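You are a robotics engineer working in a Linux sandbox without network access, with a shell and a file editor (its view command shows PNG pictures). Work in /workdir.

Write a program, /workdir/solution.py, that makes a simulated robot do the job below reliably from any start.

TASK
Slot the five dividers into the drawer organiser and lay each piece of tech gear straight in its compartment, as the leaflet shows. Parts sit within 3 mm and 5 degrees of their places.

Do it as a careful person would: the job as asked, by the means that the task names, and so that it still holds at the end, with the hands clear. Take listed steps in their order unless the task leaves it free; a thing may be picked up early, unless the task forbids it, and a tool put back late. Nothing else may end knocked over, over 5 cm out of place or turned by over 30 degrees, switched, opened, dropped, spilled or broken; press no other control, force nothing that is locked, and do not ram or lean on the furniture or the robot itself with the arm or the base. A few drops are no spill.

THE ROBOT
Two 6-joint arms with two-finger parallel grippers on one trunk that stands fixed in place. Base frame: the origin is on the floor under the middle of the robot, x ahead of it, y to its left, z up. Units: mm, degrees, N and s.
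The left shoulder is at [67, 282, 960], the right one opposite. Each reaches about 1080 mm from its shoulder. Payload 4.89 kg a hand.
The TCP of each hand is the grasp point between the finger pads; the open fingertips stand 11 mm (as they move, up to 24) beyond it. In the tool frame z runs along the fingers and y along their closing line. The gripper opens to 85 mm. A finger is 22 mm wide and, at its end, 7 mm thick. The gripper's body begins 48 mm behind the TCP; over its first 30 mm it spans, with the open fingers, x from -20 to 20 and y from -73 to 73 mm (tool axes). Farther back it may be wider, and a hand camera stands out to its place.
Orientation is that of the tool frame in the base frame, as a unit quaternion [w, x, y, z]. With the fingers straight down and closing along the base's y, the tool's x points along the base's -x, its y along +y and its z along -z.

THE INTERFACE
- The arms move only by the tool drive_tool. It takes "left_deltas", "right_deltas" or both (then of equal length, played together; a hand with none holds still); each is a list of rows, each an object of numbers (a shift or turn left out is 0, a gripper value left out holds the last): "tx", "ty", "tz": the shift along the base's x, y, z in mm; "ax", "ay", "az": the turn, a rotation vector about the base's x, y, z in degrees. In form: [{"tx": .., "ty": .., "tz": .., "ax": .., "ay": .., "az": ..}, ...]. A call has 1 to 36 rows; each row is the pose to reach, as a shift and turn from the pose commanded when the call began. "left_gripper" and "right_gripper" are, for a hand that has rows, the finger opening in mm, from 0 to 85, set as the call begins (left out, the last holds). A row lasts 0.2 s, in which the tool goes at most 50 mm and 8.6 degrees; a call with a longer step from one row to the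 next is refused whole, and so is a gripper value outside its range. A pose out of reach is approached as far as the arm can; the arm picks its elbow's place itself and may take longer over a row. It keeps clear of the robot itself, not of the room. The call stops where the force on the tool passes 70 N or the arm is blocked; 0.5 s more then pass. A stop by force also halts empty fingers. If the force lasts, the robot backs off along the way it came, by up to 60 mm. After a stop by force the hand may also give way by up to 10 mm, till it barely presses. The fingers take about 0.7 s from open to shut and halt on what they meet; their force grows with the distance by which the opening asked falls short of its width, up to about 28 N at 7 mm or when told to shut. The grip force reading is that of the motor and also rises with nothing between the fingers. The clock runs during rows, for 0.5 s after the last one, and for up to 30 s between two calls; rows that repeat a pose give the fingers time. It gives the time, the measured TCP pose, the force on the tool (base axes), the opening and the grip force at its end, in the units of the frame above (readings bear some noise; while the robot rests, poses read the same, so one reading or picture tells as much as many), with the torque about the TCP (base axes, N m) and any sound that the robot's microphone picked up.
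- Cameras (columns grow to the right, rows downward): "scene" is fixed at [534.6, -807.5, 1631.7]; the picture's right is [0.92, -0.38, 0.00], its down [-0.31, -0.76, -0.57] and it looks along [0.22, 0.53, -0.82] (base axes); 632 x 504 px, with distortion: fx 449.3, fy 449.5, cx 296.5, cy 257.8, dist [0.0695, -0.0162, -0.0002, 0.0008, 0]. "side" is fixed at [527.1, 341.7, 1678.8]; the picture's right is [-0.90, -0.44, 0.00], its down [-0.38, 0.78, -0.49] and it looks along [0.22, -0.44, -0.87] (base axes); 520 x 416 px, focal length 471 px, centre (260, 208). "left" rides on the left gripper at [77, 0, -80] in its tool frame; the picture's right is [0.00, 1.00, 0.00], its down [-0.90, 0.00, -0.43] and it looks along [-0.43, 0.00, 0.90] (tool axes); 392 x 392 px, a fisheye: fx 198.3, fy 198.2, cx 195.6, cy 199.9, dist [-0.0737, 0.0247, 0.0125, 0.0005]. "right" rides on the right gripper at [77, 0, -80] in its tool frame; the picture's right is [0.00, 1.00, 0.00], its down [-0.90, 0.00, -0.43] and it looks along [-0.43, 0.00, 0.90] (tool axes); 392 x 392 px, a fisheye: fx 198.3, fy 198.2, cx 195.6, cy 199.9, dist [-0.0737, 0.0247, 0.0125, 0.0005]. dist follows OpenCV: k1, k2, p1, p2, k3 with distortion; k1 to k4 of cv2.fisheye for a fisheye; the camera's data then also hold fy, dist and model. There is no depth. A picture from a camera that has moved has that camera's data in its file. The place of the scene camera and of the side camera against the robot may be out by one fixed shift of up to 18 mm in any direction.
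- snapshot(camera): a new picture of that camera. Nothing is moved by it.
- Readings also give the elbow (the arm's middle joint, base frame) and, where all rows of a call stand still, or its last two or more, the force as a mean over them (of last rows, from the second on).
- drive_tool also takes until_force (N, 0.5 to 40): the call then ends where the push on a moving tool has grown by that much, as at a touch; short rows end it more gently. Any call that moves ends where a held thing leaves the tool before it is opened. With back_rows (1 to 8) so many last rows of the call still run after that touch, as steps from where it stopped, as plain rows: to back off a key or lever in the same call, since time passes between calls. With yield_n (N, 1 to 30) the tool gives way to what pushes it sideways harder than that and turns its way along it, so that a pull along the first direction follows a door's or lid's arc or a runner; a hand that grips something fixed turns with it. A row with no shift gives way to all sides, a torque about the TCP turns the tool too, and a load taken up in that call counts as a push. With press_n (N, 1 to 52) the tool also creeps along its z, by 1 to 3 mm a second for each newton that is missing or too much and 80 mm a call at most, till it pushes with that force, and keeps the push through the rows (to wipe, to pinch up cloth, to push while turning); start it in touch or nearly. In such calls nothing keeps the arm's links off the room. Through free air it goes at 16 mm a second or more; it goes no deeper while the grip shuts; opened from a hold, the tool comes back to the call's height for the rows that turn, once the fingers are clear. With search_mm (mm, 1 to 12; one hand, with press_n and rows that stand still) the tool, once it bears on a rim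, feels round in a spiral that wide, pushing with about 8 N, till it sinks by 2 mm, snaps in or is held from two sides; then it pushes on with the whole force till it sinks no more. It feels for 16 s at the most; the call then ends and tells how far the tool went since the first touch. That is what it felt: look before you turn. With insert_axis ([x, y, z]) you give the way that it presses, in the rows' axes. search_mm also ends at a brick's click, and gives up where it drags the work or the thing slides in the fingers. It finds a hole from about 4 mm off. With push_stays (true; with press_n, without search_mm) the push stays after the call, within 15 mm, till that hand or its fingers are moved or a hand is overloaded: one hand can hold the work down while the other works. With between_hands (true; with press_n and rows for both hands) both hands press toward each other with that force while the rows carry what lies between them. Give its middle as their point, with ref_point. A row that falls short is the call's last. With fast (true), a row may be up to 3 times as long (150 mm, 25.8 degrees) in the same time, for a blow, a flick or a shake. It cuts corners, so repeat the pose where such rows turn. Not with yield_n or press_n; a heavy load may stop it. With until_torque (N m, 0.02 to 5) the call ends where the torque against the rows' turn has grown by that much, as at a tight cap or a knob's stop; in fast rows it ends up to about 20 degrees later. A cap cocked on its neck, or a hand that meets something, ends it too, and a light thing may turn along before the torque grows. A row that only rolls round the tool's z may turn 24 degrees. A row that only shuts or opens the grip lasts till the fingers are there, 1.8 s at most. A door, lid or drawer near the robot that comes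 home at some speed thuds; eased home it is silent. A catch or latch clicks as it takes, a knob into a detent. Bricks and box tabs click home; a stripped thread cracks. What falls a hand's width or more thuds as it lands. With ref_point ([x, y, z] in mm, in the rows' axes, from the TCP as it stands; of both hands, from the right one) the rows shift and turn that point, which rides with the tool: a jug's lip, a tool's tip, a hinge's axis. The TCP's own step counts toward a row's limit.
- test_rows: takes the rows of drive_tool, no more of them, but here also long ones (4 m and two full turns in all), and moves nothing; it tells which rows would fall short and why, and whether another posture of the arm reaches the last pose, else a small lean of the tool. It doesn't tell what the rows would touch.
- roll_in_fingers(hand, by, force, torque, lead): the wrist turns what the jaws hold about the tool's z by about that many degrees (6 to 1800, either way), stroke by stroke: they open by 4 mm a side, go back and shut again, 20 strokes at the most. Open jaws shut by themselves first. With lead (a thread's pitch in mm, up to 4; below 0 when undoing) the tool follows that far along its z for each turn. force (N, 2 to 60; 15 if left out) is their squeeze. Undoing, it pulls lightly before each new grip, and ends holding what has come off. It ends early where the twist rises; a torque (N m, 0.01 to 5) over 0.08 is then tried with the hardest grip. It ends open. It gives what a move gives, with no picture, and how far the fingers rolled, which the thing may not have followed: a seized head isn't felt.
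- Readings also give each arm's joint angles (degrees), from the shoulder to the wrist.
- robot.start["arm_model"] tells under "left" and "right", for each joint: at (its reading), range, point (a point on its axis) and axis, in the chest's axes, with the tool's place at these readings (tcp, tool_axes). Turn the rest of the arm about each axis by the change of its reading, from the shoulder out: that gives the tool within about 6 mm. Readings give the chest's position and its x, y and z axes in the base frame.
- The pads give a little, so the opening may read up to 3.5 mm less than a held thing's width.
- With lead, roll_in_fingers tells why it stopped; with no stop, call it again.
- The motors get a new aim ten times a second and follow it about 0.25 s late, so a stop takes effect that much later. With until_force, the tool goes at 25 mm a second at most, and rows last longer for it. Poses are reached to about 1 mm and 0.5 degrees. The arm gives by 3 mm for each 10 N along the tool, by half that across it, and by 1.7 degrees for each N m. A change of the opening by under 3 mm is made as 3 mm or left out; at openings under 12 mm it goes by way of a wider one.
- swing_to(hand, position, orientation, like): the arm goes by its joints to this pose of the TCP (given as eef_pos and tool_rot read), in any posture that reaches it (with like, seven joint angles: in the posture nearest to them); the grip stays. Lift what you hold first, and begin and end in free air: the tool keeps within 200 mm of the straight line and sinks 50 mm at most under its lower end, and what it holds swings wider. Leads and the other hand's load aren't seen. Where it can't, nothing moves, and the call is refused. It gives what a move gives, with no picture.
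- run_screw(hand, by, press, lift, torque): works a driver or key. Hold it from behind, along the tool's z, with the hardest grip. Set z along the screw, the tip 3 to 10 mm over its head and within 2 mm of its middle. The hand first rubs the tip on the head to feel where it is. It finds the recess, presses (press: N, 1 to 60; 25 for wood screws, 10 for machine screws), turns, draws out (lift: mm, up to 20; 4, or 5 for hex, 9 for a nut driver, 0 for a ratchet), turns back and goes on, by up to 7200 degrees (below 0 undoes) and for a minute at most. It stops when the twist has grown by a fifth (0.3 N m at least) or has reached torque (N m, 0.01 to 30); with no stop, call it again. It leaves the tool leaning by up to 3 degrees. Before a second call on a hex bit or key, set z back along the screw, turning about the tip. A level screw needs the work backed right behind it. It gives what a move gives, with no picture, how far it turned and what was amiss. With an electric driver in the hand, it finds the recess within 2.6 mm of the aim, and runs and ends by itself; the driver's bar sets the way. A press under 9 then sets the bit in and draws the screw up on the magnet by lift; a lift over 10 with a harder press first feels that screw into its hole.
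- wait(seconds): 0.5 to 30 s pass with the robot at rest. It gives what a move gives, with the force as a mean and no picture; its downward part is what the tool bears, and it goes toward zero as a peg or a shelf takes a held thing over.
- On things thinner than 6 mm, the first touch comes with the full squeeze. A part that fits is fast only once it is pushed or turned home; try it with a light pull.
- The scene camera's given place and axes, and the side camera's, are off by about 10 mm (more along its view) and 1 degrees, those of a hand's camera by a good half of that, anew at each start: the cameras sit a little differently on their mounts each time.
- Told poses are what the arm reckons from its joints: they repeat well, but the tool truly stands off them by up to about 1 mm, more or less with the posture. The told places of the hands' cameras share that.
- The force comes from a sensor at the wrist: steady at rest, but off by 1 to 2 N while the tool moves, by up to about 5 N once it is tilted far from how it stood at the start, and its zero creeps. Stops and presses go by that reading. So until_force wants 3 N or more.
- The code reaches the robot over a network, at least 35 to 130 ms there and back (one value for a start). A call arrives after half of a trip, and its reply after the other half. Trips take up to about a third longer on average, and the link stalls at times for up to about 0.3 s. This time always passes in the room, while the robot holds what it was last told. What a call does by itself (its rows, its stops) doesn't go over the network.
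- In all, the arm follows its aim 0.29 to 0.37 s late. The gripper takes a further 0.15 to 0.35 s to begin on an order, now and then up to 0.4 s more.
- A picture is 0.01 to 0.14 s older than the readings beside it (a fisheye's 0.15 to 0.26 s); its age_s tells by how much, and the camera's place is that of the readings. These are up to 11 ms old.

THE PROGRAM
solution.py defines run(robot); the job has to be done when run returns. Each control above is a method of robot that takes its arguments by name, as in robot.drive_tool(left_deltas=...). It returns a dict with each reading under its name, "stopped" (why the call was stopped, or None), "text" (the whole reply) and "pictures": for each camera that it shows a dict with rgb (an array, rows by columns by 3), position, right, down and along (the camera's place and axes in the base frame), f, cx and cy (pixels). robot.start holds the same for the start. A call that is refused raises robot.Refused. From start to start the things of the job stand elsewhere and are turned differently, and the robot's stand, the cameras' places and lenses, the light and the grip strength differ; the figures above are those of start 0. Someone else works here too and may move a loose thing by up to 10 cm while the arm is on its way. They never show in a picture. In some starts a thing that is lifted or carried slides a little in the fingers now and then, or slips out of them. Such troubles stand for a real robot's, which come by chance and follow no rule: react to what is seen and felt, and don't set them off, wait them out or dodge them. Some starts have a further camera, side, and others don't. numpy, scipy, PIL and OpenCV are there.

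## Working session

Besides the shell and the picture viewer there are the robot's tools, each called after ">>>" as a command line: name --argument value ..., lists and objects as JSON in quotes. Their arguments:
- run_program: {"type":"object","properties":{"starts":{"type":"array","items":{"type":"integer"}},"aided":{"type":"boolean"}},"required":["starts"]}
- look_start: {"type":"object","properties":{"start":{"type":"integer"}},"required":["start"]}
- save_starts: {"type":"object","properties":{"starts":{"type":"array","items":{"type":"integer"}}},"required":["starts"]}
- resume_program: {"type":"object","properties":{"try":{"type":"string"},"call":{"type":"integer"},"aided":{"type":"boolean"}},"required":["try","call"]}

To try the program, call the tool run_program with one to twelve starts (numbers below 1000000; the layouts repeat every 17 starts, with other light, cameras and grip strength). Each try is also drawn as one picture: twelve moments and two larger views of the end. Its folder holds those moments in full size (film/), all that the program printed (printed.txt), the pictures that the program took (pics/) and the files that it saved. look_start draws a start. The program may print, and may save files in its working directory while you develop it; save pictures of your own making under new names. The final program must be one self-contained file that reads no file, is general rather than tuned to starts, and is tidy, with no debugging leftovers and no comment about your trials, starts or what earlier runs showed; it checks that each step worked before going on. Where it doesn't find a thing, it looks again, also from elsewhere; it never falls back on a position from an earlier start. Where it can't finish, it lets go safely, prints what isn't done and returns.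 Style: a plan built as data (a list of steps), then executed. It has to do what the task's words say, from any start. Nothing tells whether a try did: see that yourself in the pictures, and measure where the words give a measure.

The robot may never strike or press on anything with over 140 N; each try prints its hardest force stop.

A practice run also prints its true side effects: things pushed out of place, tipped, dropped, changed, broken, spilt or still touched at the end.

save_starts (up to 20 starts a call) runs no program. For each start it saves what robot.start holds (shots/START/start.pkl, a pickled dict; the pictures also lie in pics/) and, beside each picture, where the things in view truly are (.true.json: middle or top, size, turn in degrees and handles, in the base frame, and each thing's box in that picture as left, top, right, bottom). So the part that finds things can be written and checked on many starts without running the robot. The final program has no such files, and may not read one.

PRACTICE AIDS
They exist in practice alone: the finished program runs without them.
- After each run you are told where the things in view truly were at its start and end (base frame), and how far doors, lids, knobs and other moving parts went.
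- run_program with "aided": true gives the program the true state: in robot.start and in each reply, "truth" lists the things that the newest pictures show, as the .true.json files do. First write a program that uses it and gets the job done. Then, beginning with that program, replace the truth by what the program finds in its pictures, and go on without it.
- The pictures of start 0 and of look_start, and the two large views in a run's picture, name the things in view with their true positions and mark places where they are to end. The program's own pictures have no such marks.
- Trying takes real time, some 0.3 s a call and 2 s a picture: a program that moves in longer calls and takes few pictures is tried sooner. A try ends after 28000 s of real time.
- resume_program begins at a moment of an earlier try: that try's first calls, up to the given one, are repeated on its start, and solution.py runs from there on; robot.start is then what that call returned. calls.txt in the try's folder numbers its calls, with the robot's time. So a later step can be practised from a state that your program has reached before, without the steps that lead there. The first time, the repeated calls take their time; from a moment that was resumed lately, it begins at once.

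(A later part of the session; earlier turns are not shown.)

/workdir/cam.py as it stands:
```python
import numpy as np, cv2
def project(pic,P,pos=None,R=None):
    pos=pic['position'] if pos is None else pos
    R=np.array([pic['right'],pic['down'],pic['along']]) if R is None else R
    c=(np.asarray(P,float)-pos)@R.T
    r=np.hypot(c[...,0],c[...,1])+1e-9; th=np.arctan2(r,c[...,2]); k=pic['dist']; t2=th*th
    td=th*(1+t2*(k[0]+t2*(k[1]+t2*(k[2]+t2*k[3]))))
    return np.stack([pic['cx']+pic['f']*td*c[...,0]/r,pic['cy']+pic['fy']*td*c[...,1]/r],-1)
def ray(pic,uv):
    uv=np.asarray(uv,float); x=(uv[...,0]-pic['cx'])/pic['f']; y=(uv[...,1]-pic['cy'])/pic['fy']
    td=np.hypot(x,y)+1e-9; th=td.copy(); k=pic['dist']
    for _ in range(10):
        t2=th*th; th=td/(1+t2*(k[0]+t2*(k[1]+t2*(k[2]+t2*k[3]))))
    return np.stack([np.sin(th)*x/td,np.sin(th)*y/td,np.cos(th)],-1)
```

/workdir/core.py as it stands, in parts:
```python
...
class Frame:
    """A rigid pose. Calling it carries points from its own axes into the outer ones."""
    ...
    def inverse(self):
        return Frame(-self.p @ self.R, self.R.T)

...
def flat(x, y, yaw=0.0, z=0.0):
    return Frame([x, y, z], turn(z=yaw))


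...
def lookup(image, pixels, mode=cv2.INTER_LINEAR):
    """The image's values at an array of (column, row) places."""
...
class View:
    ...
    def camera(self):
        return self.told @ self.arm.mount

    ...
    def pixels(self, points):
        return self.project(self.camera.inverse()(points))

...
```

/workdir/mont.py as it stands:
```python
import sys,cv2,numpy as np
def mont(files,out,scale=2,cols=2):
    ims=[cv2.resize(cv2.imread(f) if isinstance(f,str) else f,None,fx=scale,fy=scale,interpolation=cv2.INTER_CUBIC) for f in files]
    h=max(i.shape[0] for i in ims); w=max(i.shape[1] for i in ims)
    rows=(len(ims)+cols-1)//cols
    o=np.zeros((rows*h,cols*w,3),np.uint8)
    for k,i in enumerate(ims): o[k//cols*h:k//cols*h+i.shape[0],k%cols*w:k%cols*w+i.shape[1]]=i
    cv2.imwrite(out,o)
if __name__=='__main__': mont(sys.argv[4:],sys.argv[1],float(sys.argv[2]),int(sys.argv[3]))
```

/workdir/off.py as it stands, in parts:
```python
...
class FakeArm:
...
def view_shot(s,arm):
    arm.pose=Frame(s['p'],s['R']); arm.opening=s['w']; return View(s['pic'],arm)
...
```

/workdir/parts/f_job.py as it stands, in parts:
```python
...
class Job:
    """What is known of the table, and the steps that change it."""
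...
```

>>> run_program --starts '[1,3]' --aided true

```text
start 1: the program ran to its end; ended at 171 s after 94 calls; force stops 0; side effects: none; picture: runs/008_start1/film.png
truly, at the start (base frame, mm): drawer organiser middle [725.0, -197.0, 757.0], turned -89.0 degrees; long divider middle [878.0, -286.0, 758.0], turned -91.0 degrees; long divider middle [902.0, -286.0, 758.0], turned -91.0 degrees; short divider middle [926.0, -287.0, 758.0], turned -91.0 degrees; short divider middle [950.0, -287.0, 758.0], turned -91.0 degrees; short divider middle [974.0, -287.0, 758.0], turned -91.0 degrees; pink travel mouse middle [724.0, -450.0, 755.0], turned -23.0 degrees; green clip microphone carton middle [631.0, 73.0, 757.0], turned -85.0 degrees; purple power bank middle [743.0, 62.0, 752.0], turned -179.0 degrees; mini shotgun microphone middle [829.0, -647.0, 757.0], turned 97.0 degrees; white watch strap carton middle [875.0, 53.0, 752.0], turned -32.0 degrees; folded red tripod middle [841.0, -478.0, 753.0], turned 95.0 degrees; blue phone clamp middle [992.0, 171.0, 756.0], turned -110.0 degrees; orange battery case middle [763.0, -635.0, 750.0], turned 76.0 degrees; grey action camera middle [1030.0, -535.0, 761.0], turned -107.0 degrees; yellow card safe middle [827.0, 152.0, 750.0], turned 148.0 degrees
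truly, at the end (base frame, mm): drawer organiser middle [725.0, -197.0, 757.0], turned -89.0 degrees; long divider middle [878.0, -286.0, 758.0], turned -91.0 degrees; long divider middle [902.0, -286.0, 758.0], turned -91.0 degrees; short divider middle [926.0, -287.0, 758.0], turned -91.0 degrees; short divider middle [950.0, -287.0, 758.0], turned -91.0 degrees; short divider middle [974.0, -287.0, 758.0], turned -91.0 degrees; pink travel mouse middle [724.0, -450.0, 755.0], turned -23.0 degrees; green clip microphone carton middle [660.0, 46.0, 757.0], turned -85.0 degrees; purple power bank middle [743.0, 62.0, 752.0], turned -179.0 degrees; mini shotgun microphone middle [829.0, -647.0, 757.0], turned 97.0 degrees; white watch strap carton middle [875.0, 53.0, 752.0], turned -32.0 degrees; folded red tripod middle [841.0, -478.0, 753.0], turned 95.0 degrees; blue phone clamp middle [992.0, 171.0, 756.0], turned -110.0 degrees; orange battery case middle [763.0, -635.0, 750.0], turned 76.0 degrees; grey action camera middle [1030.0, -535.0, 761.0], turned -107.0 degrees; yellow card safe middle [827.0, 152.0, 750.0], turned 148.0 degrees
right [ -5.86   1.   -15.77] [-0.08  0.1   0.19] [ 725.05 -196.67  739.  ] 0.69 0.9956437901829075
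left [-0.67  4.48 -0.6 ] [ 0.48 -0.26  0.  ] [ 723.3  -195.98  739.6 ] 0.43 0.9446565043044058

start 3: the program ran to its end; ended at 173 s after 96 calls; force stops 0; side effects: none; picture: runs/008_start3/film.png
truly, at the start (base frame, mm): drawer organiser middle [740.0, -216.0, 757.0], turned -88.0 degrees; long divider middle [890.0, -210.0, 758.0], turned -90.0 degrees; long divider middle [914.0, -210.0, 758.0], turned -90.0 degrees; short divider middle [938.0, -210.0, 758.0], turned -90.0 degrees; short divider middle [962.0, -210.0, 758.0], turned -90.0 degrees; short divider middle [986.0, -210.0, 758.0], turned -90.0 degrees; pink travel mouse middle [646.0, -525.0, 755.0], turned -29.0 degrees; green clip microphone carton middle [790.0, 80.0, 757.0], turned -95.0 degrees; purple power bank middle [897.0, 39.0, 752.0], turned -170.0 degrees; mini shotgun microphone middle [748.0, -574.0, 757.0], turned 106.0 degrees; white watch strap carton middle [849.0, 233.0, 752.0], turned 17.0 degrees; folded red tripod middle [863.0, -566.0, 753.0], turned -136.0 degrees; blue phone clamp middle [880.0, 133.0, 756.0], turned -29.0 degrees; orange battery case middle [963.0, -517.0, 750.0], turned 125.0 degrees; grey action camera middle [808.0, -467.0, 761.0], turned -100.0 degrees; yellow card safe middle [690.0, 93.0, 750.0], turned 160.0 degrees
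truly, at the end (base frame, mm): drawer organiser middle [740.0, -216.0, 757.0], turned -88.0 degrees; long divider middle [890.0, -210.0, 758.0], turned -90.0 degrees; long divider middle [914.0, -210.0, 758.0], turned -90.0 degrees; short divider middle [938.0, -210.0, 758.0], turned -90.0 degrees; short divider middle [962.0, -210.0, 758.0], turned -90.0 degrees; short divider middle [986.0, -210.0, 758.0], turned -90.0 degrees; pink travel mouse middle [646.0, -525.0, 755.0], turned -29.0 degrees; green clip microphone carton middle [790.0, 80.0, 757.0], turned -95.0 degrees; purple power bank middle [897.0, 39.0, 752.0], turned -170.0 degrees; mini shotgun microphone middle [748.0, -574.0, 757.0], turned 106.0 degrees; white watch strap carton middle [849.0, 233.0, 752.0], turned 17.0 degrees; folded red tripod middle [863.0, -566.0, 753.0], turned -136.0 degrees; blue phone clamp middle [880.0, 133.0, 756.0], turned -29.0 degrees; orange battery case middle [963.0, -517.0, 750.0], turned 125.0 degrees; grey action camera middle [808.0, -467.0, 761.0], turned -100.0 degrees; yellow card safe middle [690.0, 93.0, 750.0], turned 160.0 degrees
right [-2.8  -3.19 11.13] [-0.73  0.06  0.28] [ 740.35 -216.78  739.3 ] 1.61 0.993944726257964
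left [4.59 1.65 4.65] [ 0.21 -0.06  0.2 ] [ 741.48 -216.66  740.2 ] 1.52 0.9981283139384327
```

```bash
cd /workdir; cat >> off.py <<'E'
def load(run):
    S=pickle.load(open(f'runs/{run}/shots.pkl','rb')); arms={}
    for s in S:
        a=arms.setdefault(s['hand'],FakeArm(s['hand'])); a.mount=Frame(*s['mount']); a.tray=Frame(*s['tray'])
        s['view']=view_shot(s,a)
    return S
def bgr(v): return np.clip(v.rgb,0,255).astype(np.uint8)[:,:,::-1]
def ortho(v,fr,half=(60,40),res=4,z=0):
    """rectified picture, local x to the right, local y up"""
    xs=np.arange(-half[0],half[0],1/res); ys=np.arange(half[1],-half[1],-1/res)
    X,Y=np.meshgrid(xs,ys); P=fr(np.stack([X,Y,np.full_like(X,z)],-1))
    return np.clip(lookup(v.rgb,v.pixels(P),cv2.INTER_CUBIC),0,255).astype(np.uint8)[:,:,::-1].copy()
E
cat > t3.py <<'E'
from off import *
ims=[]
for r in ('008_start1','008_start3'):
    S=load(r); ims+=[bgr(s['view']) for s in S if s['tag']=='survey']
mont(ims,'v/a.png',1.2,3)
E
python3 t3.py
```

```text
(no output)
```

View /workdir/v/a.png

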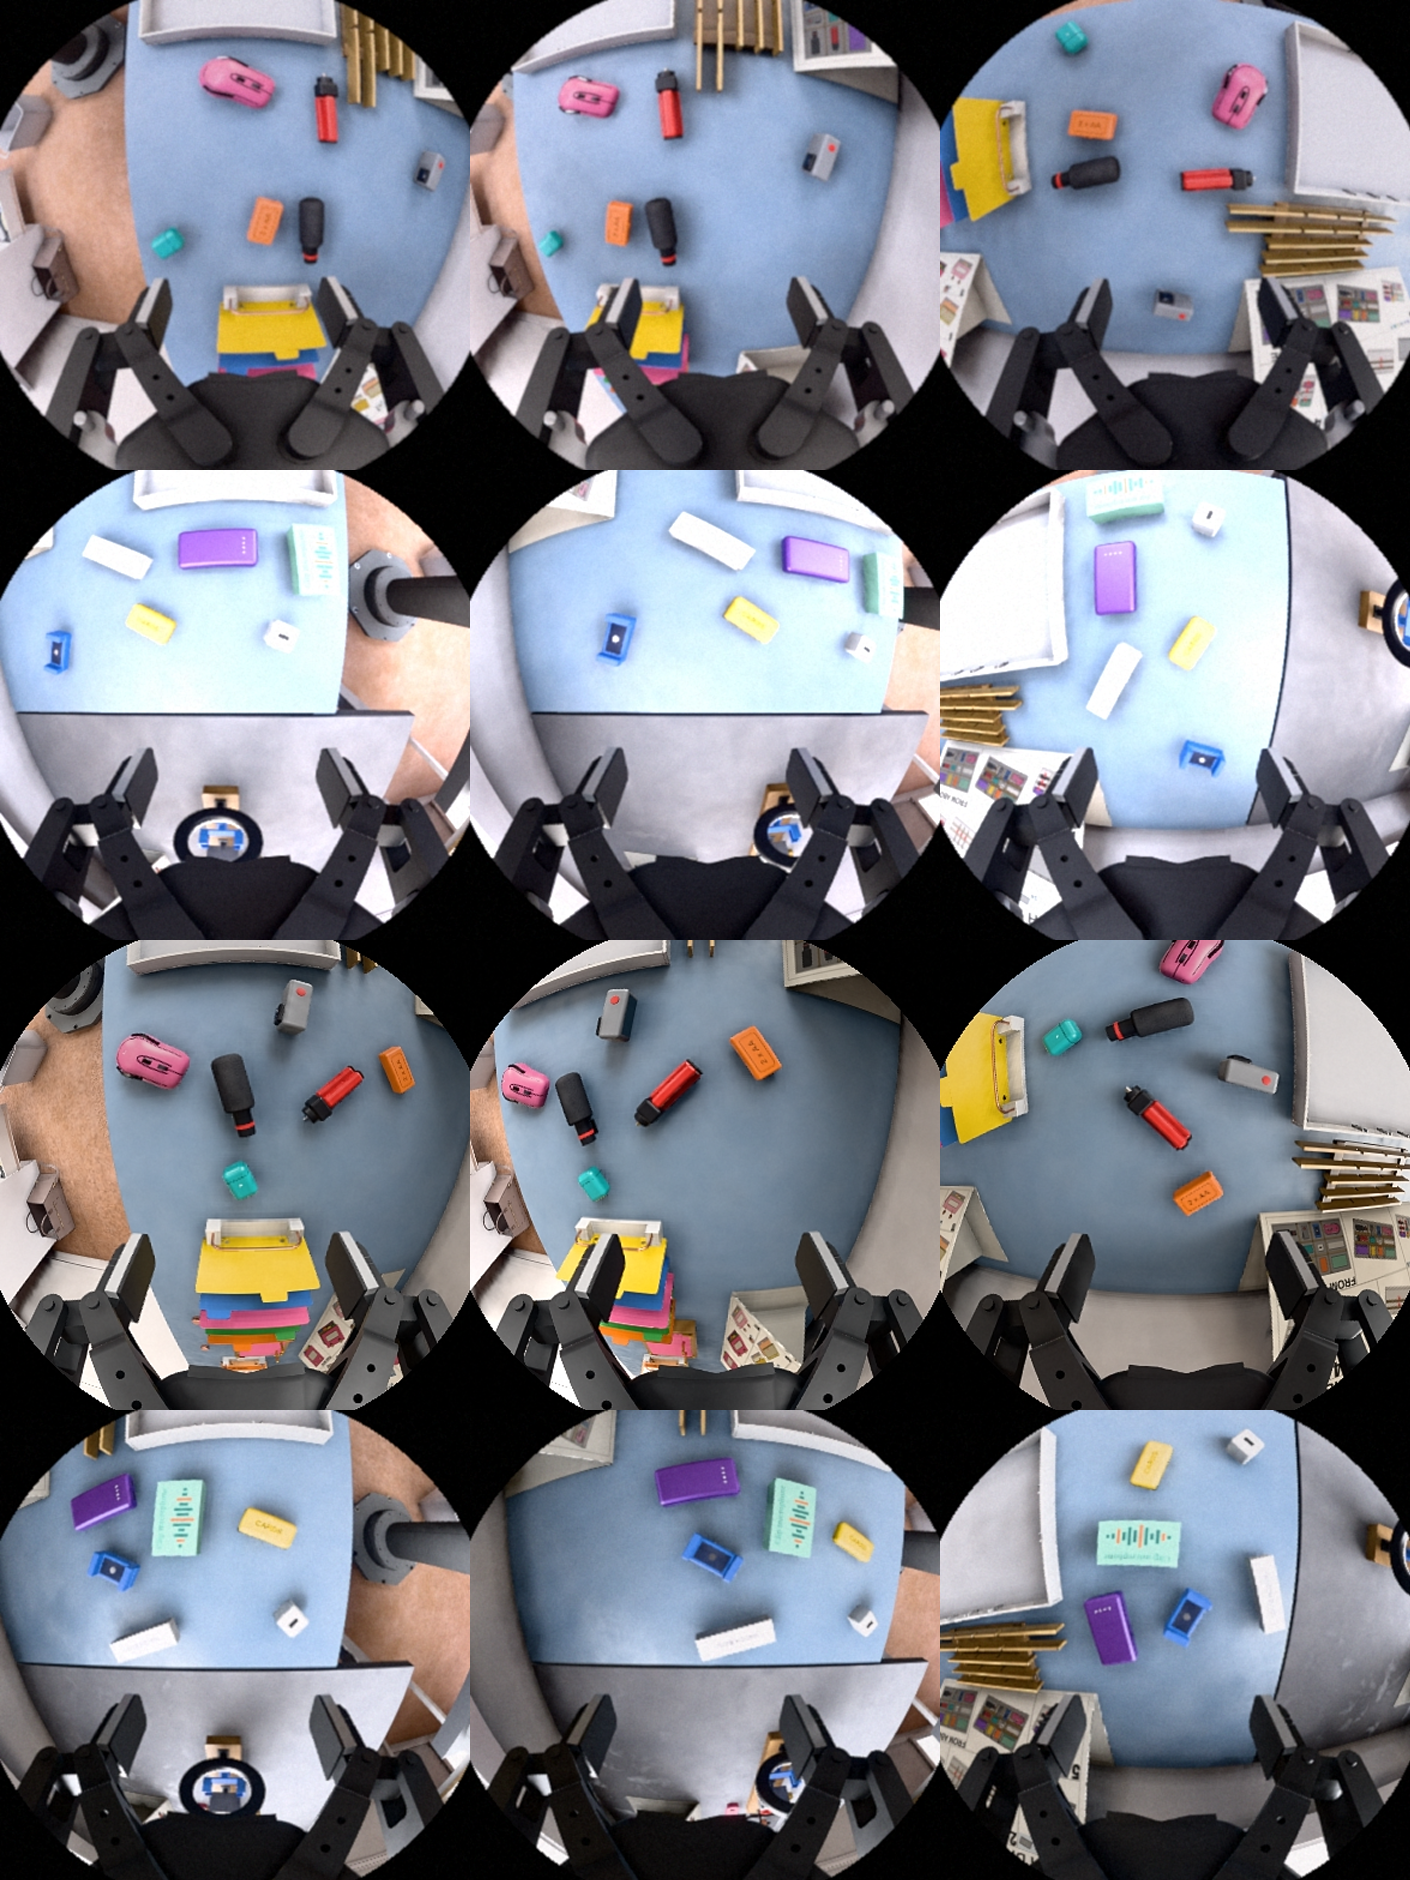

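>>> run_program --starts '[0,7,8,11,14]' --aided true

```text
start 0: the program ran to its end; ended at 168 s after 92 calls; force stops 0; side effects: none; picture: runs/009_start0/film.png
truly, at the start (base frame, mm): drawer organiser middle [729.0, -209.0, 757.0], turned -91.0 degrees; long divider middle [890.0, -210.0, 758.0], turned -90.0 degrees; long divider middle [914.0, -210.0, 758.0], turned -90.0 degrees; short divider middle [938.0, -210.0, 758.0], turned -90.0 degrees; short divider middle [962.0, -210.0, 758.0], turned -90.0 degrees; short divider middle [986.0, -210.0, 758.0], turned -90.0 degrees; pink travel mouse middle [749.0, -468.0, 755.0], turned 4.0 degrees; green clip microphone carton middle [760.0, 78.0, 757.0], turned -46.0 degrees; purple power bank middle [744.0, 203.0, 752.0], turned -162.0 degrees; mini shotgun microphone middle [932.0, -468.0, 757.0], turned 94.0 degrees; white watch strap carton middle [645.0, 199.0, 752.0], turned -70.0 degrees; folded red tripod middle [1032.0, -502.0, 753.0], turned -104.0 degrees; blue phone clamp middle [883.0, 87.0, 756.0], turned 15.0 degrees; orange battery case middle [759.0, -686.0, 750.0], turned -71.0 degrees; grey action camera middle [862.0, -471.0, 761.0], turned 38.0 degrees; yellow card safe middle [991.0, 112.0, 750.0], turned -132.0 degrees
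truly, at the end (base frame, mm): drawer organiser middle [729.0, -209.0, 757.0], turned -91.0 degrees; long divider middle [890.0, -210.0, 758.0], turned -90.0 degrees; long divider middle [914.0, -210.0, 758.0], turned -90.0 degrees; short divider middle [938.0, -210.0, 758.0], turned -90.0 degrees; short divider middle [962.0, -210.0, 758.0], turned -90.0 degrees; short divider middle [986.0, -210.0, 758.0], turned -90.0 degrees; pink travel mouse middle [749.0, -468.0, 755.0], turned 4.0 degrees; green clip microphone carton middle [760.0, 78.0, 757.0], turned -46.0 degrees; purple power bank middle [744.0, 203.0, 752.0], turned -162.0 degrees; mini shotgun microphone middle [932.0, -468.0, 757.0], turned 94.0 degrees; white watch strap carton middle [645.0, 199.0, 752.0], turned -70.0 degrees; folded red tripod middle [1032.0, -502.0, 753.0], turned -104.0 degrees; blue phone clamp middle [883.0, 87.0, 756.0], turned 15.0 degrees; orange battery case middle [759.0, -686.0, 750.0], turned -71.0 degrees; grey action camera middle [862.0, -471.0, 761.0], turned 38.0 degrees; yellow card safe middle [991.0, 112.0, 750.0], turned -132.0 degrees
right [0.09 1.15 3.83] [ 0.3  -0.2   0.26] [ 728.87 -208.24  738.9 ] -1.31 0.9687484102677002
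left [0.86 5.94 9.08] [-0.44 -0.31  0.07] [ 729.49 -206.83  738.9 ] -1.42 0.9977216543800072

start 7: the program ran to its end; ended at 168 s after 94 calls; force stops 0; side effects: none; picture: runs/009_start7/film.png
truly, at the start (base frame, mm): drawer organiser middle [712.0, -186.0, 757.0], turned -90.0 degrees; long divider middle [869.0, -220.0, 758.0], turned -93.0 degrees; long divider middle [893.0, -221.0, 758.0], turned -93.0 degrees; short divider middle [917.0, -223.0, 758.0], turned -93.0 degrees; short divider middle [941.0, -224.0, 758.0], turned -93.0 degrees; short divider middle [965.0, -226.0, 758.0], turned -93.0 degrees; pink travel mouse middle [745.0, -461.0, 755.0], turned -23.0 degrees; green clip microphone carton middle [783.0, 94.0, 757.0], turned 11.0 degrees; purple power bank middle [872.0, 194.0, 752.0], turned 106.0 degrees; mini shotgun microphone middle [860.0, -490.0, 757.0], turned -91.0 degrees; white watch strap carton middle [905.0, 65.0, 752.0], turned -179.0 degrees; folded red tripod middle [740.0, -573.0, 753.0], turned -96.0 degrees; blue phone clamp middle [654.0, 148.0, 756.0], turned 82.0 degrees; orange battery case middle [633.0, -472.0, 750.0], turned 29.0 degrees; grey action camera middle [969.0, -543.0, 761.0], turned -171.0 degrees; yellow card safe middle [693.0, 234.0, 750.0], turned -144.0 degrees
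truly, at the end (base frame, mm): drawer organiser middle [712.0, -186.0, 757.0], turned -90.0 degrees; long divider middle [869.0, -220.0, 758.0], turned -93.0 degrees; long divider middle [893.0, -221.0, 758.0], turned -93.0 degrees; short divider middle [917.0, -223.0, 758.0], turned -93.0 degrees; short divider middle [941.0, -224.0, 758.0], turned -93.0 degrees; short divider middle [965.0, -226.0, 758.0], turned -93.0 degrees; pink travel mouse middle [745.0, -461.0, 755.0], turned -23.0 degrees; green clip microphone carton middle [783.0, 94.0, 757.0], turned 11.0 degrees; purple power bank middle [872.0, 194.0, 752.0], turned 106.0 degrees; mini shotgun microphone middle [860.0, -490.0, 757.0], turned -91.0 degrees; white watch strap carton middle [905.0, 65.0, 752.0], turned -179.0 degrees; folded red tripod middle [740.0, -573.0, 753.0], turned -96.0 degrees; blue phone clamp middle [654.0, 148.0, 756.0], turned 82.0 degrees; orange battery case middle [633.0, -472.0, 750.0], turned 29.0 degrees; grey action camera middle [969.0, -543.0, 761.0], turned -171.0 degrees; yellow card safe middle [693.0, 234.0, 750.0], turned -144.0 degrees
right [-1.41  0.64  5.5 ] [ 0.2   0.01 -0.13] [ 712.27 -185.76  739.8 ] -0.47 0.9353784254808355
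left [ 6.23 -2.56  3.64] [ 0.25  0.32 -0.7 ] [ 710.78 -186.3   739.7 ] -0.48 0.9804166617567384

start 8: the program ran to its end; ended at 174 s after 93 calls; force stops 0; side effects: none; picture: runs/009_start8/film.png
truly, at the start (base frame, mm): drawer organiser middle [730.0, -218.0, 757.0], turned -85.0 degrees; long divider middle [890.0, -210.0, 758.0], turned -90.0 degrees; long divider middle [914.0, -210.0, 758.0], turned -90.0 degrees; short divider middle [938.0, -210.0, 758.0], turned -90.0 degrees; short divider middle [962.0, -210.0, 758.0], turned -90.0 degrees; short divider middle [986.0, -210.0, 758.0], turned -90.0 degrees; pink travel mouse middle [671.0, -501.0, 755.0], turned -92.0 degrees; green clip microphone carton middle [781.0, 38.0, 757.0], turned -178.0 degrees; purple power bank middle [936.0, 213.0, 752.0], turned -5.0 degrees; mini shotgun microphone middle [778.0, -564.0, 757.0], turned 9.0 degrees; white watch strap carton middle [667.0, 77.0, 752.0], turned -127.0 degrees; folded red tripod middle [968.0, -524.0, 753.0], turned -61.0 degrees; blue phone clamp middle [752.0, 204.0, 756.0], turned 57.0 degrees; orange battery case middle [861.0, -471.0, 750.0], turned -88.0 degrees; grey action camera middle [670.0, -630.0, 761.0], turned 73.0 degrees; yellow card safe middle [904.0, 49.0, 750.0], turned 116.0 degrees
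truly, at the end (base frame, mm): drawer organiser middle [730.0, -218.0, 757.0], turned -85.0 degrees; long divider middle [890.0, -210.0, 758.0], turned -90.0 degrees; long divider middle [914.0, -210.0, 758.0], turned -90.0 degrees; short divider middle [938.0, -210.0, 758.0], turned -90.0 degrees; short divider middle [962.0, -210.0, 758.0], turned -90.0 degrees; short divider middle [986.0, -210.0, 758.0], turned -90.0 degrees; pink travel mouse middle [671.0, -501.0, 755.0], turned -92.0 degrees; green clip microphone carton middle [781.0, 38.0, 757.0], turned -178.0 degrees; purple power bank middle [936.0, 213.0, 752.0], turned -5.0 degrees; mini shotgun microphone middle [778.0, -564.0, 757.0], turned 9.0 degrees; white watch strap carton middle [667.0, 77.0, 752.0], turned -127.0 degrees; folded red tripod middle [968.0, -524.0, 753.0], turned -61.0 degrees; blue phone clamp middle [752.0, 204.0, 756.0], turned 57.0 degrees; orange battery case middle [861.0, -471.0, 750.0], turned -88.0 degrees; grey action camera middle [670.0, -630.0, 761.0], turned 73.0 degrees; yellow card safe middle [904.0, 49.0, 750.0], turned 116.0 degrees
right [ 2.25 -5.24  4.54] [-0.34  0.19 -0.07] [ 729.57 -217.73  739.2 ] 5.03 0.9924684122685902
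left [ 1.52 -2.86 -9.05] [-0.56  0.77  0.29] [ 731.56 -216.78  739.1 ] 4.79 0.9939321622843043

start 11: the program ran to its end; ended at 154 s after 86 calls; force stops 0; side effects: none; picture: runs/009_start11/film.png
truly, at the start (base frame, mm): drawer organiser middle [721.0, -77.0, 757.0], turned -91.0 degrees; long divider middle [870.0, -146.0, 758.0], turned -92.0 degrees; long divider middle [894.0, -146.0, 758.0], turned -92.0 degrees; short divider middle [918.0, -147.0, 758.0], turned -92.0 degrees; short divider middle [942.0, -148.0, 758.0], turned -92.0 degrees; short divider middle [966.0, -149.0, 758.0], turned -92.0 degrees; pink travel mouse middle [931.0, -533.0, 755.0], turned -73.0 degrees; green clip microphone carton middle [659.0, 187.0, 757.0], turned 9.0 degrees; purple power bank middle [917.0, 112.0, 752.0], turned -35.0 degrees; mini shotgun microphone middle [908.0, -407.0, 757.0], turned 132.0 degrees; white watch strap carton middle [765.0, 299.0, 752.0], turned -49.0 degrees; folded red tripod middle [719.0, -448.0, 753.0], turned 136.0 degrees; blue phone clamp middle [1030.0, 243.0, 756.0], turned -92.0 degrees; orange battery case middle [706.0, -563.0, 750.0], turned -17.0 degrees; grey action camera middle [989.0, -398.0, 761.0], turned 93.0 degrees; yellow card safe middle [935.0, 216.0, 750.0], turned 67.0 degrees
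truly, at the end (base frame, mm): drawer organiser middle [721.0, -77.0, 757.0], turned -91.0 degrees; long divider middle [870.0, -146.0, 758.0], turned -92.0 degrees; long divider middle [894.0, -146.0, 758.0], turned -92.0 degrees; short divider middle [918.0, -147.0, 758.0], turned -92.0 degrees; short divider middle [942.0, -148.0, 758.0], turned -92.0 degrees; short divider middle [966.0, -149.0, 758.0], turned -92.0 degrees; pink travel mouse middle [931.0, -533.0, 755.0], turned -73.0 degrees; green clip microphone carton middle [659.0, 187.0, 757.0], turned 9.0 degrees; purple power bank middle [917.0, 112.0, 752.0], turned -35.0 degrees; mini shotgun microphone middle [908.0, -407.0, 757.0], turned 132.0 degrees; white watch strap carton middle [765.0, 299.0, 752.0], turned -49.0 degrees; folded red tripod middle [719.0, -448.0, 753.0], turned 136.0 degrees; blue phone clamp middle [1030.0, 243.0, 756.0], turned -92.0 degrees; orange battery case middle [706.0, -563.0, 750.0], turned -17.0 degrees; grey action camera middle [989.0, -398.0, 761.0], turned 93.0 degrees; yellow card safe middle [935.0, 216.0, 750.0], turned 67.0 degrees
right [ 0.2  -5.39  3.8 ] [-0.31  0.68 -0.85] [720.7  -76.66 739.8 ] -0.92 0.974280411214389
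left [ 8.28 -1.12 -6.2 ] [ 0.39 -0.2   0.24] [720.95 -77.3  740.1 ] -0.86 0.9578538366182278

start 14: the program ran to its end; ended at 174 s after 95 calls; force stops 0; side effects: none; picture: runs/009_start14/film.png
truly, at the start (base frame, mm): drawer organiser middle [718.0, -217.0, 757.0], turned -91.0 degrees; long divider middle [887.0, -242.0, 758.0], turned -90.0 degrees; long divider middle [911.0, -242.0, 758.0], turned -90.0 degrees; short divider middle [935.0, -242.0, 758.0], turned -90.0 degrees; short divider middle [959.0, -242.0, 758.0], turned -90.0 degrees; short divider middle [983.0, -243.0, 758.0], turned -90.0 degrees; pink travel mouse middle [796.0, -652.0, 755.0], turned -23.0 degrees; green clip microphone carton middle [656.0, 138.0, 757.0], turned -17.0 degrees; purple power bank middle [872.0, 44.0, 752.0], turned 64.0 degrees; mini shotgun microphone middle [1037.0, -507.0, 757.0], turned 104.0 degrees; white watch strap carton middle [792.0, 71.0, 752.0], turned -84.0 degrees; folded red tripod middle [894.0, -482.0, 753.0], turned 118.0 degrees; blue phone clamp middle [879.0, 160.0, 756.0], turned 28.0 degrees; orange battery case middle [751.0, -443.0, 750.0], turned -1.0 degrees; grey action camera middle [706.0, -514.0, 761.0], turned -146.0 degrees; yellow card safe middle [963.0, 187.0, 750.0], turned 115.0 degrees
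truly, at the end (base frame, mm): drawer organiser middle [718.0, -217.0, 757.0], turned -91.0 degrees; long divider middle [887.0, -242.0, 758.0], turned -90.0 degrees; long divider middle [911.0, -242.0, 758.0], turned -90.0 degrees; short divider middle [935.0, -242.0, 758.0], turned -90.0 degrees; short divider middle [959.0, -242.0, 758.0], turned -90.0 degrees; short divider middle [983.0, -243.0, 758.0], turned -90.0 degrees; pink travel mouse middle [796.0, -652.0, 755.0], turned -23.0 degrees; green clip microphone carton middle [656.0, 138.0, 757.0], turned -17.0 degrees; purple power bank middle [872.0, 44.0, 752.0], turned 64.0 degrees; mini shotgun microphone middle [1037.0, -507.0, 757.0], turned 104.0 degrees; white watch strap carton middle [792.0, 71.0, 752.0], turned -84.0 degrees; folded red tripod middle [894.0, -482.0, 753.0], turned 118.0 degrees; blue phone clamp middle [879.0, 160.0, 756.0], turned 28.0 degrees; orange battery case middle [751.0, -443.0, 750.0], turned -1.0 degrees; grey action camera middle [706.0, -514.0, 761.0], turned -146.0 degrees; yellow card safe middle [963.0, 187.0, 750.0], turned 115.0 degrees
right [ 2.25 -1.02  8.05] [0.42 0.18 0.24] [ 716.85 -217.4   739.2 ] -0.94 0.9874596164793964
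left [ 2.85 -0.7  -2.93] [-0.38 -0.19 -0.06] [ 718.37 -218.36  739.1 ] -0.95 0.9729532644270011
```

```bash
cd /workdir
cat >> off.py <<'E'
RUNS=['008_start1','008_start3','009_start0','009_start7','009_start8','009_start11','009_start14']
def tpose(s,key):
    t=[t for t in s['truth'] if key in t['name']][0]
    return flat(*t['centre'][:2],t['yaw'],s['tray'][0][2]),t['size']
def grid(im,half,res):
    for x in range(-int(half[0])//10*10,int(half[0]),10):
        for y in range(-int(half[1])//10*10,int(half[1]),10):
            cv2.circle(im,(int((x+half[0])*res),int((half[1]-y)*res)),2 if x==0 and y==0 else 1,(0,255,255),-1)
    return im
E
cat > t3.py <<'E'
from off import *
import sys
D={r:load(r) for r in RUNS}
for r,S in D.items():
    print(r,[ (h,round(float(np.mean([cv2.Laplacian(s['view'].rgb,-1).std() for s in S if s['hand']==h])),1)) for h in ('right','left')])
ims=[]
for key,z in (('mouse',16),('shotgun',17),('tripod',13),('camera',42),('orange',20)):
    for r in ('008_start3','009_start0','009_start8'):
        s=[s for s in D[r] if key in s['tag']][-1 if r=='009_start0' else 0]; f,sz=tpose(s,key)
        ims.append(grid(ortho(s['view'],f,(60,36),4,z),(60,36),4))
        print(key,sz,f.inverse()(s['view'].camera.p).round())
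mont(ims,'v/a.png',1,3)
E
python3 t3.py
```

```text
008_start1 [('right', 11.8), ('left', 16.2)]
008_start3 [('right', 32.6), ('left', 15.5)]
009_start0 [('right', 17.6), ('left', 15.8)]
009_start7 [('right', 12.8), ('left', 16.8)]
009_start8 [('right', 20.2), ('left', 20.7)]
009_start11 [('right', 37.5), ('left', 9.1)]
009_start14 [('right', 24.3), ('left', 13.5)]
mouse [95.0, 56.0, 31.0] [-11.  -9. 168.]
mouse [95.0, 56.0, 31.0] [ -1. -13. 177.]
mouse [95.0, 56.0, 31.0] [ -1. -19. 174.]
shotgun [94.0, 35.0, 35.0] [  1.  14. 169.]
shotgun [94.0, 35.0, 35.0] [  4.  39. 177.]
shotgun [94.0, 35.0, 35.0] [-18.   4. 174.]
tripod [92.0, 26.0, 26.0] [ 12.  -8. 169.]
tripod [92.0, 26.0, 26.0] [  24. -138.  177.]
tripod [92.0, 26.0, 26.0] [-49. -71. 174.]
camera [60.0, 32.0, 42.0] [  5. -14. 169.]
camera [60.0, 32.0, 42.0] [ -7. -10. 177.]
camera [60.0, 32.0, 42.0] [ -4.  18. 174.]
orange [58.0, 33.0, 20.0] [ 45.  58. 169.]
orange [58.0, 33.0, 20.0] [ 12.  -4. 222.]
orange [58.0, 33.0, 20.0] [ -2. -18. 174.]
```

View /workdir/v/a.png

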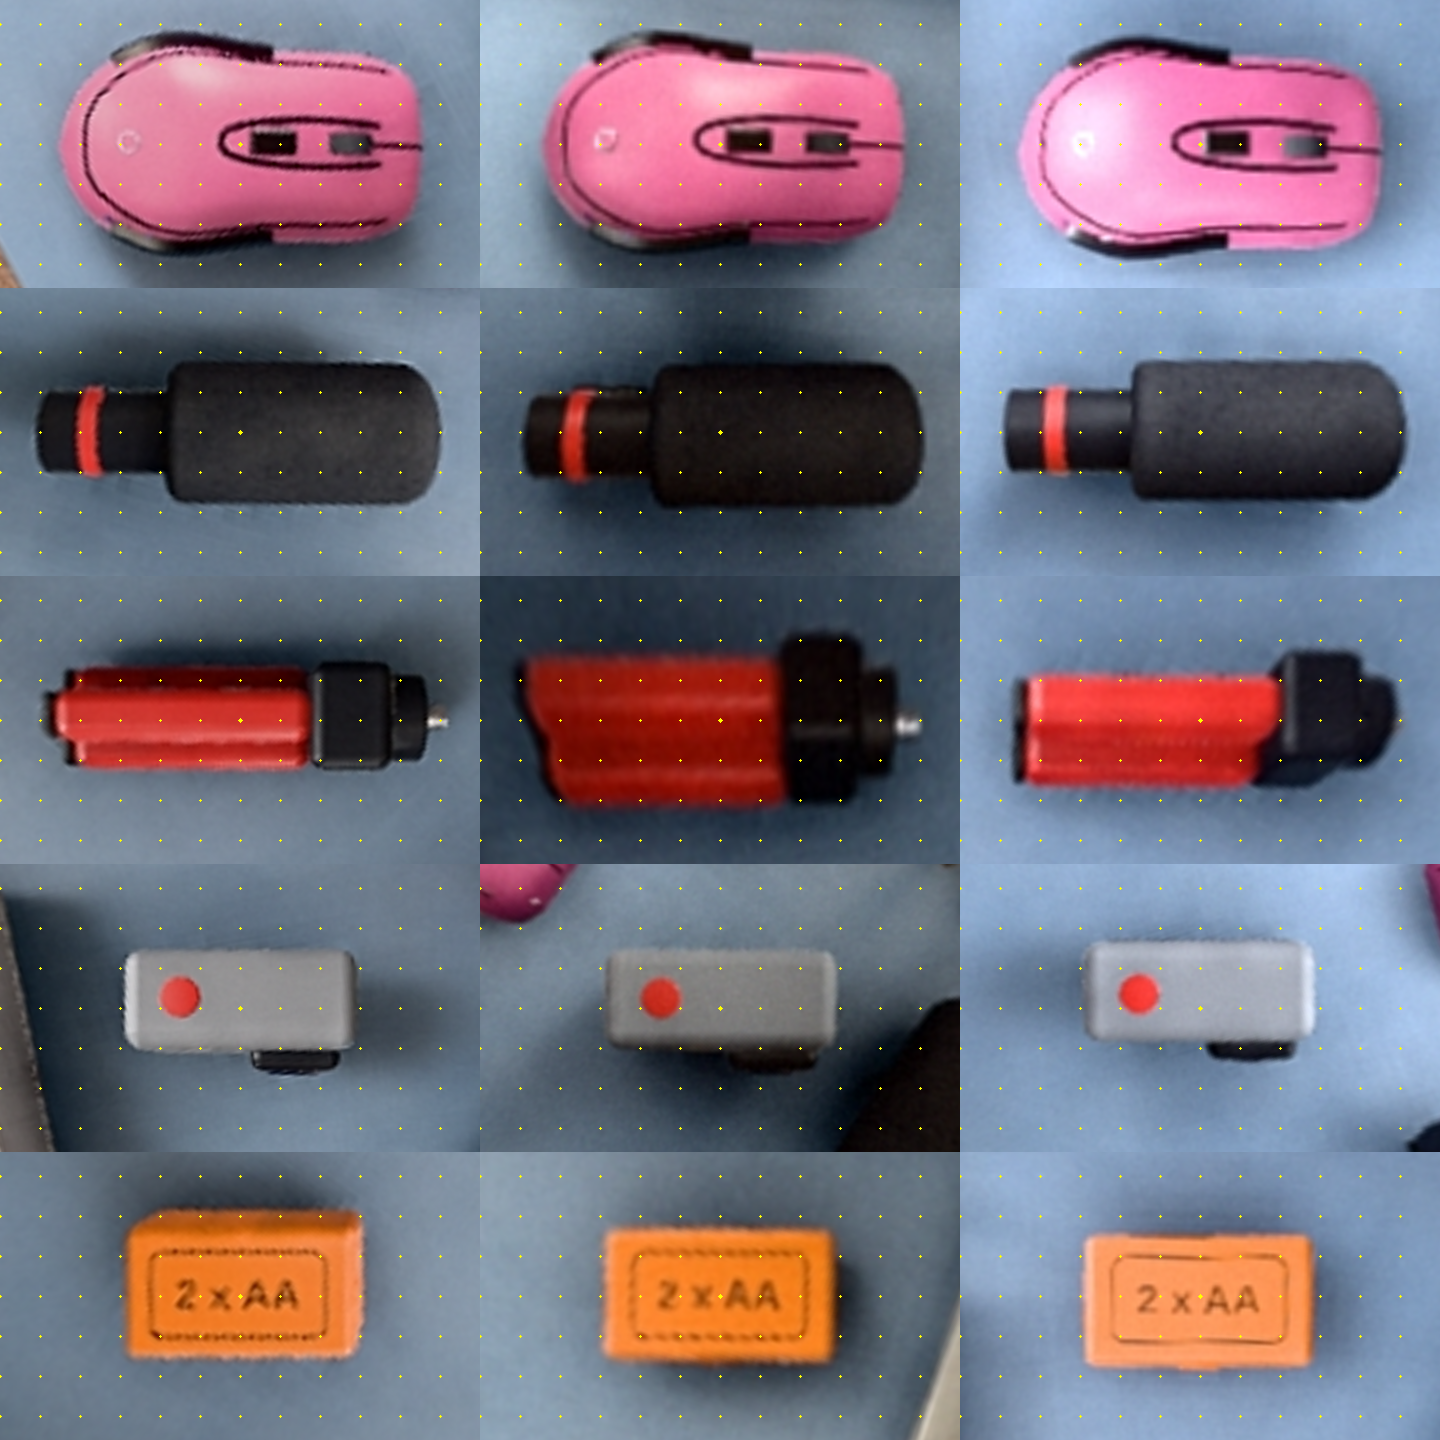

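```bash
cd /workdir; cat > t3.py <<'E'
from off import *
import sys
D={r:load(r) for r in RUNS}
ims=[]
for key,z in (('green',34),('purple',24),('white',24),('clamp',33),('yellow',21)):
    for r in ('009_start7','009_start0','009_start8'):
        s=[s for s in D[r] if key in s['tag']][-1 if r=='009_start0' else 0]; f,sz=tpose(s,key)
        ims.append(grid(ortho(s['view'],f,(60,36),4,z),(60,36),4))
        print(key,sz,f.inverse()(s['view'].camera.p).round())
mont(ims,'v/a.png',1,3)
E
python3 t3.py
```

```text
green [88.0, 50.0, 34.0] [-15.  10. 175.]
green [88.0, 50.0, 34.0] [ -4.   5. 174.]
green [88.0, 50.0, 34.0] [ 21.  -2. 187.]
purple [92.0, 50.0, 24.0] [ 12.  14. 175.]
purple [92.0, 50.0, 24.0] [ -3.  -6. 174.]
purple [92.0, 50.0, 24.0] [-73.   7. 187.]
white [96.0, 30.0, 24.0] [ 80. -33. 175.]
white [96.0, 30.0, 24.0] [ -6.   4. 174.]
white [96.0, 30.0, 24.0] [ 11. -17. 187.]
clamp [60.0, 32.0, 33.0] [  5.  18. 175.]
clamp [60.0, 32.0, 33.0] [ -1.   8. 174.]
clamp [60.0, 32.0, 33.0] [ -9.  18. 186.]
yellow [62.0, 32.0, 21.0] [  9. -15. 175.]
yellow [62.0, 32.0, 21.0] [  58. -125.  174.]
yellow [62.0, 32.0, 21.0] [ 64.  66. 187.]
```

View /workdir/v/a.png

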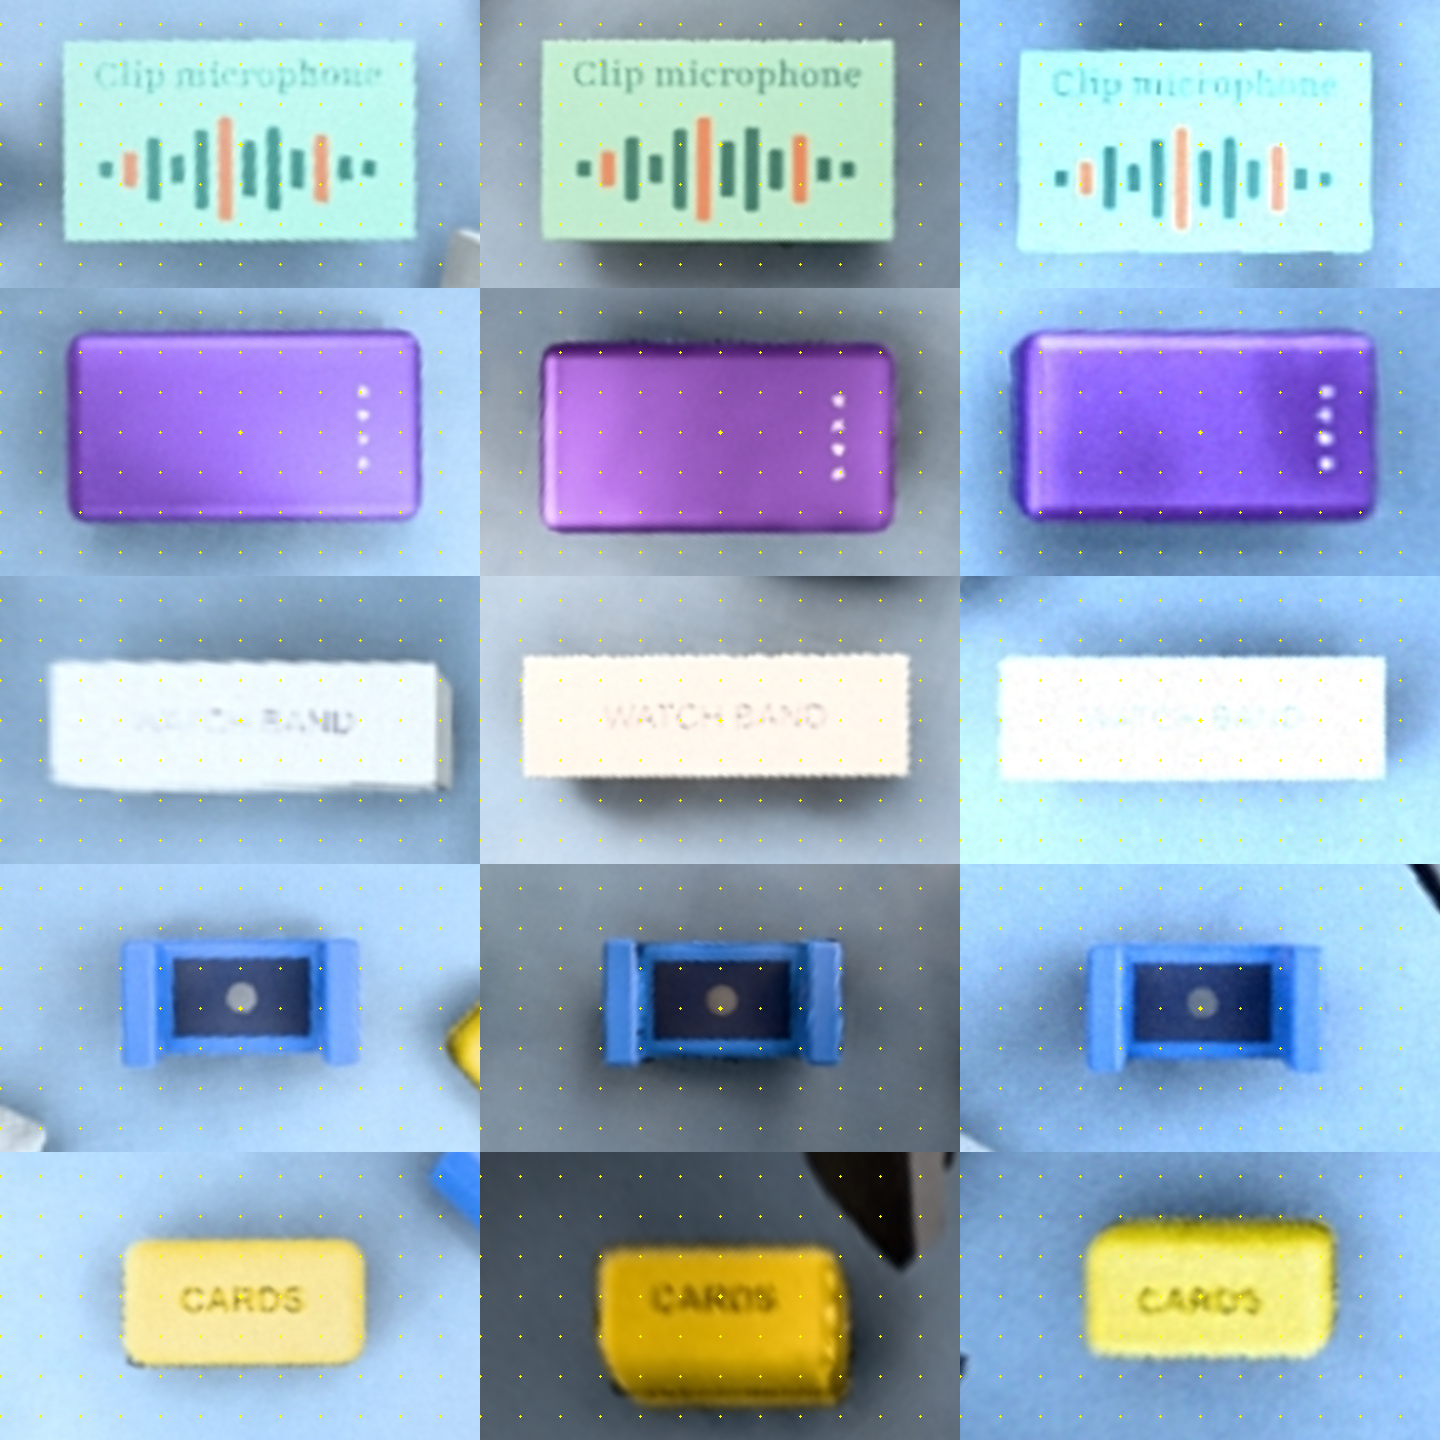

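```bash
cd /workdir; cat leaf.py; python3 - <<'E'
import pickle
for r in ('003_start0','004_start2','006_start5'):
    S=pickle.load(open(f'runs/{r}/shots.pkl','rb')); print(r,[(i,s['cam'],s['tag']) for i,s in enumerate(S)])
E
```

```text
import pickle,cv2,numpy as np
from cam import *
S=pickle.load(open('runs/004_start2/shots.pkl','rb'))
pic=S[15]['pic']
# grid crossings in zoomed crop -> tray coords (u along long side to the right in leaflet, v toward far side)
def z(p): return (np.array(p)+0.5)/3-0.5+[60,100]
pts=z([[566,22],[523,485],[293,213],[301,336],[160,216],[172,332]])
tray=np.array([[-182,-120],[-182,120],[-62,-31],[-62,31],[0,-31],[0,31.]])
r=ray(pic,pts); n=r[:,:2]/r[:,2:]
H,_=cv2.findHomography(tray,n)
U,V=np.meshgrid(np.arange(-190,190,.25),np.arange(130,-130,-.25))
q=np.stack([U,V,np.ones_like(U)],-1)@H.T
uv=project(pic,q*np.sign(q[...,2:]),np.zeros(3),np.eye(3)).astype(np.float32)
im=cv2.remap(pic['rgb'][:,:,::-1],uv[...,0],uv[...,1],cv2.INTER_CUBIC)
im=np.clip(im*1.6,0,255).astype(np.uint8)
for u in range(-180,181,20):
    x=int((u+190)*4); cv2.line(im,(x,0),(x,12),(0,0,255)); cv2.putText(im,str(u),(x-14,26),0,.4,(0,0,255))
cv2.imwrite('v/a.png',im)
003_start0 [(0, 'right', 'tray'), (1, 'right', 'farwall'), (2, 'right', 'farwall2'), (3, 'right', 'rack'), (4, 'right', 'endwall'), (5, 'right', 'endwall2'), (6, 'right', 'leaf0'), (7, 'right', 'leaf1'), (8, 'right', 'rackend')]
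004_start2 [(0, 'right', 'cal'), (1, 'right', 'cal'), (2, 'right', 'cal'), (3, 'right', 'cal'), (4, 'right', 'cal'), (5, 'right', 'cal'), (6, 'right', 'cal'), (7, 'right', 'cal'), (8, 'right', 'cal'), (9, 'right', 'x'), (10, 'right', 'rib'), (11, 'right', 'rib'), (12, 'right', 'rib'), (13, 'right', 'notch'), (14, 'right', 'notch'), (15, 'right', 'leaf'), (16, 'right', 'leaf'), (17, 'right', 'leaf'), (18, 'right', 'x'), (19, 'right', 'x'), (20, 'right', 'rib'), (21, 'right', 'rib')]
006_start5 [(0, 'right', 'w85'), (1, 'right', 'w65'), (2, 'right', 'w45'), (3, 'right', 'w30'), (4, 'right', 'w14'), (5, 'right', 'w0'), (6, 'left', 'side'), (7, 'left', 'back14'), (8, 'left', 'back65'), (9, 'right', 'survey'), (10, 'right', 'survey'), (11, 'right', 'survey'), (12, 'right', 'survey')]
```

```bash
cd /workdir; sed -e 's/\[-62,-31\],\[-62,31\],\[0,-31\],\[0,31.\]/[-64,-32],[-64,32],[0,-32],[0,32.]/' leaf.py > leaf2.py; cat >> leaf2.py <<'E'
for u in (-122,-32,32,122):
    for v in (-75,0,75): cv2.drawMarker(im,(int((u+190)*4),int((130-v)*4)),(0,255,255),cv2.MARKER_CROSS,14)
cv2.imwrite('v/a.png',im)
E
python3 leaf2.py
```

```text
(no output)
```

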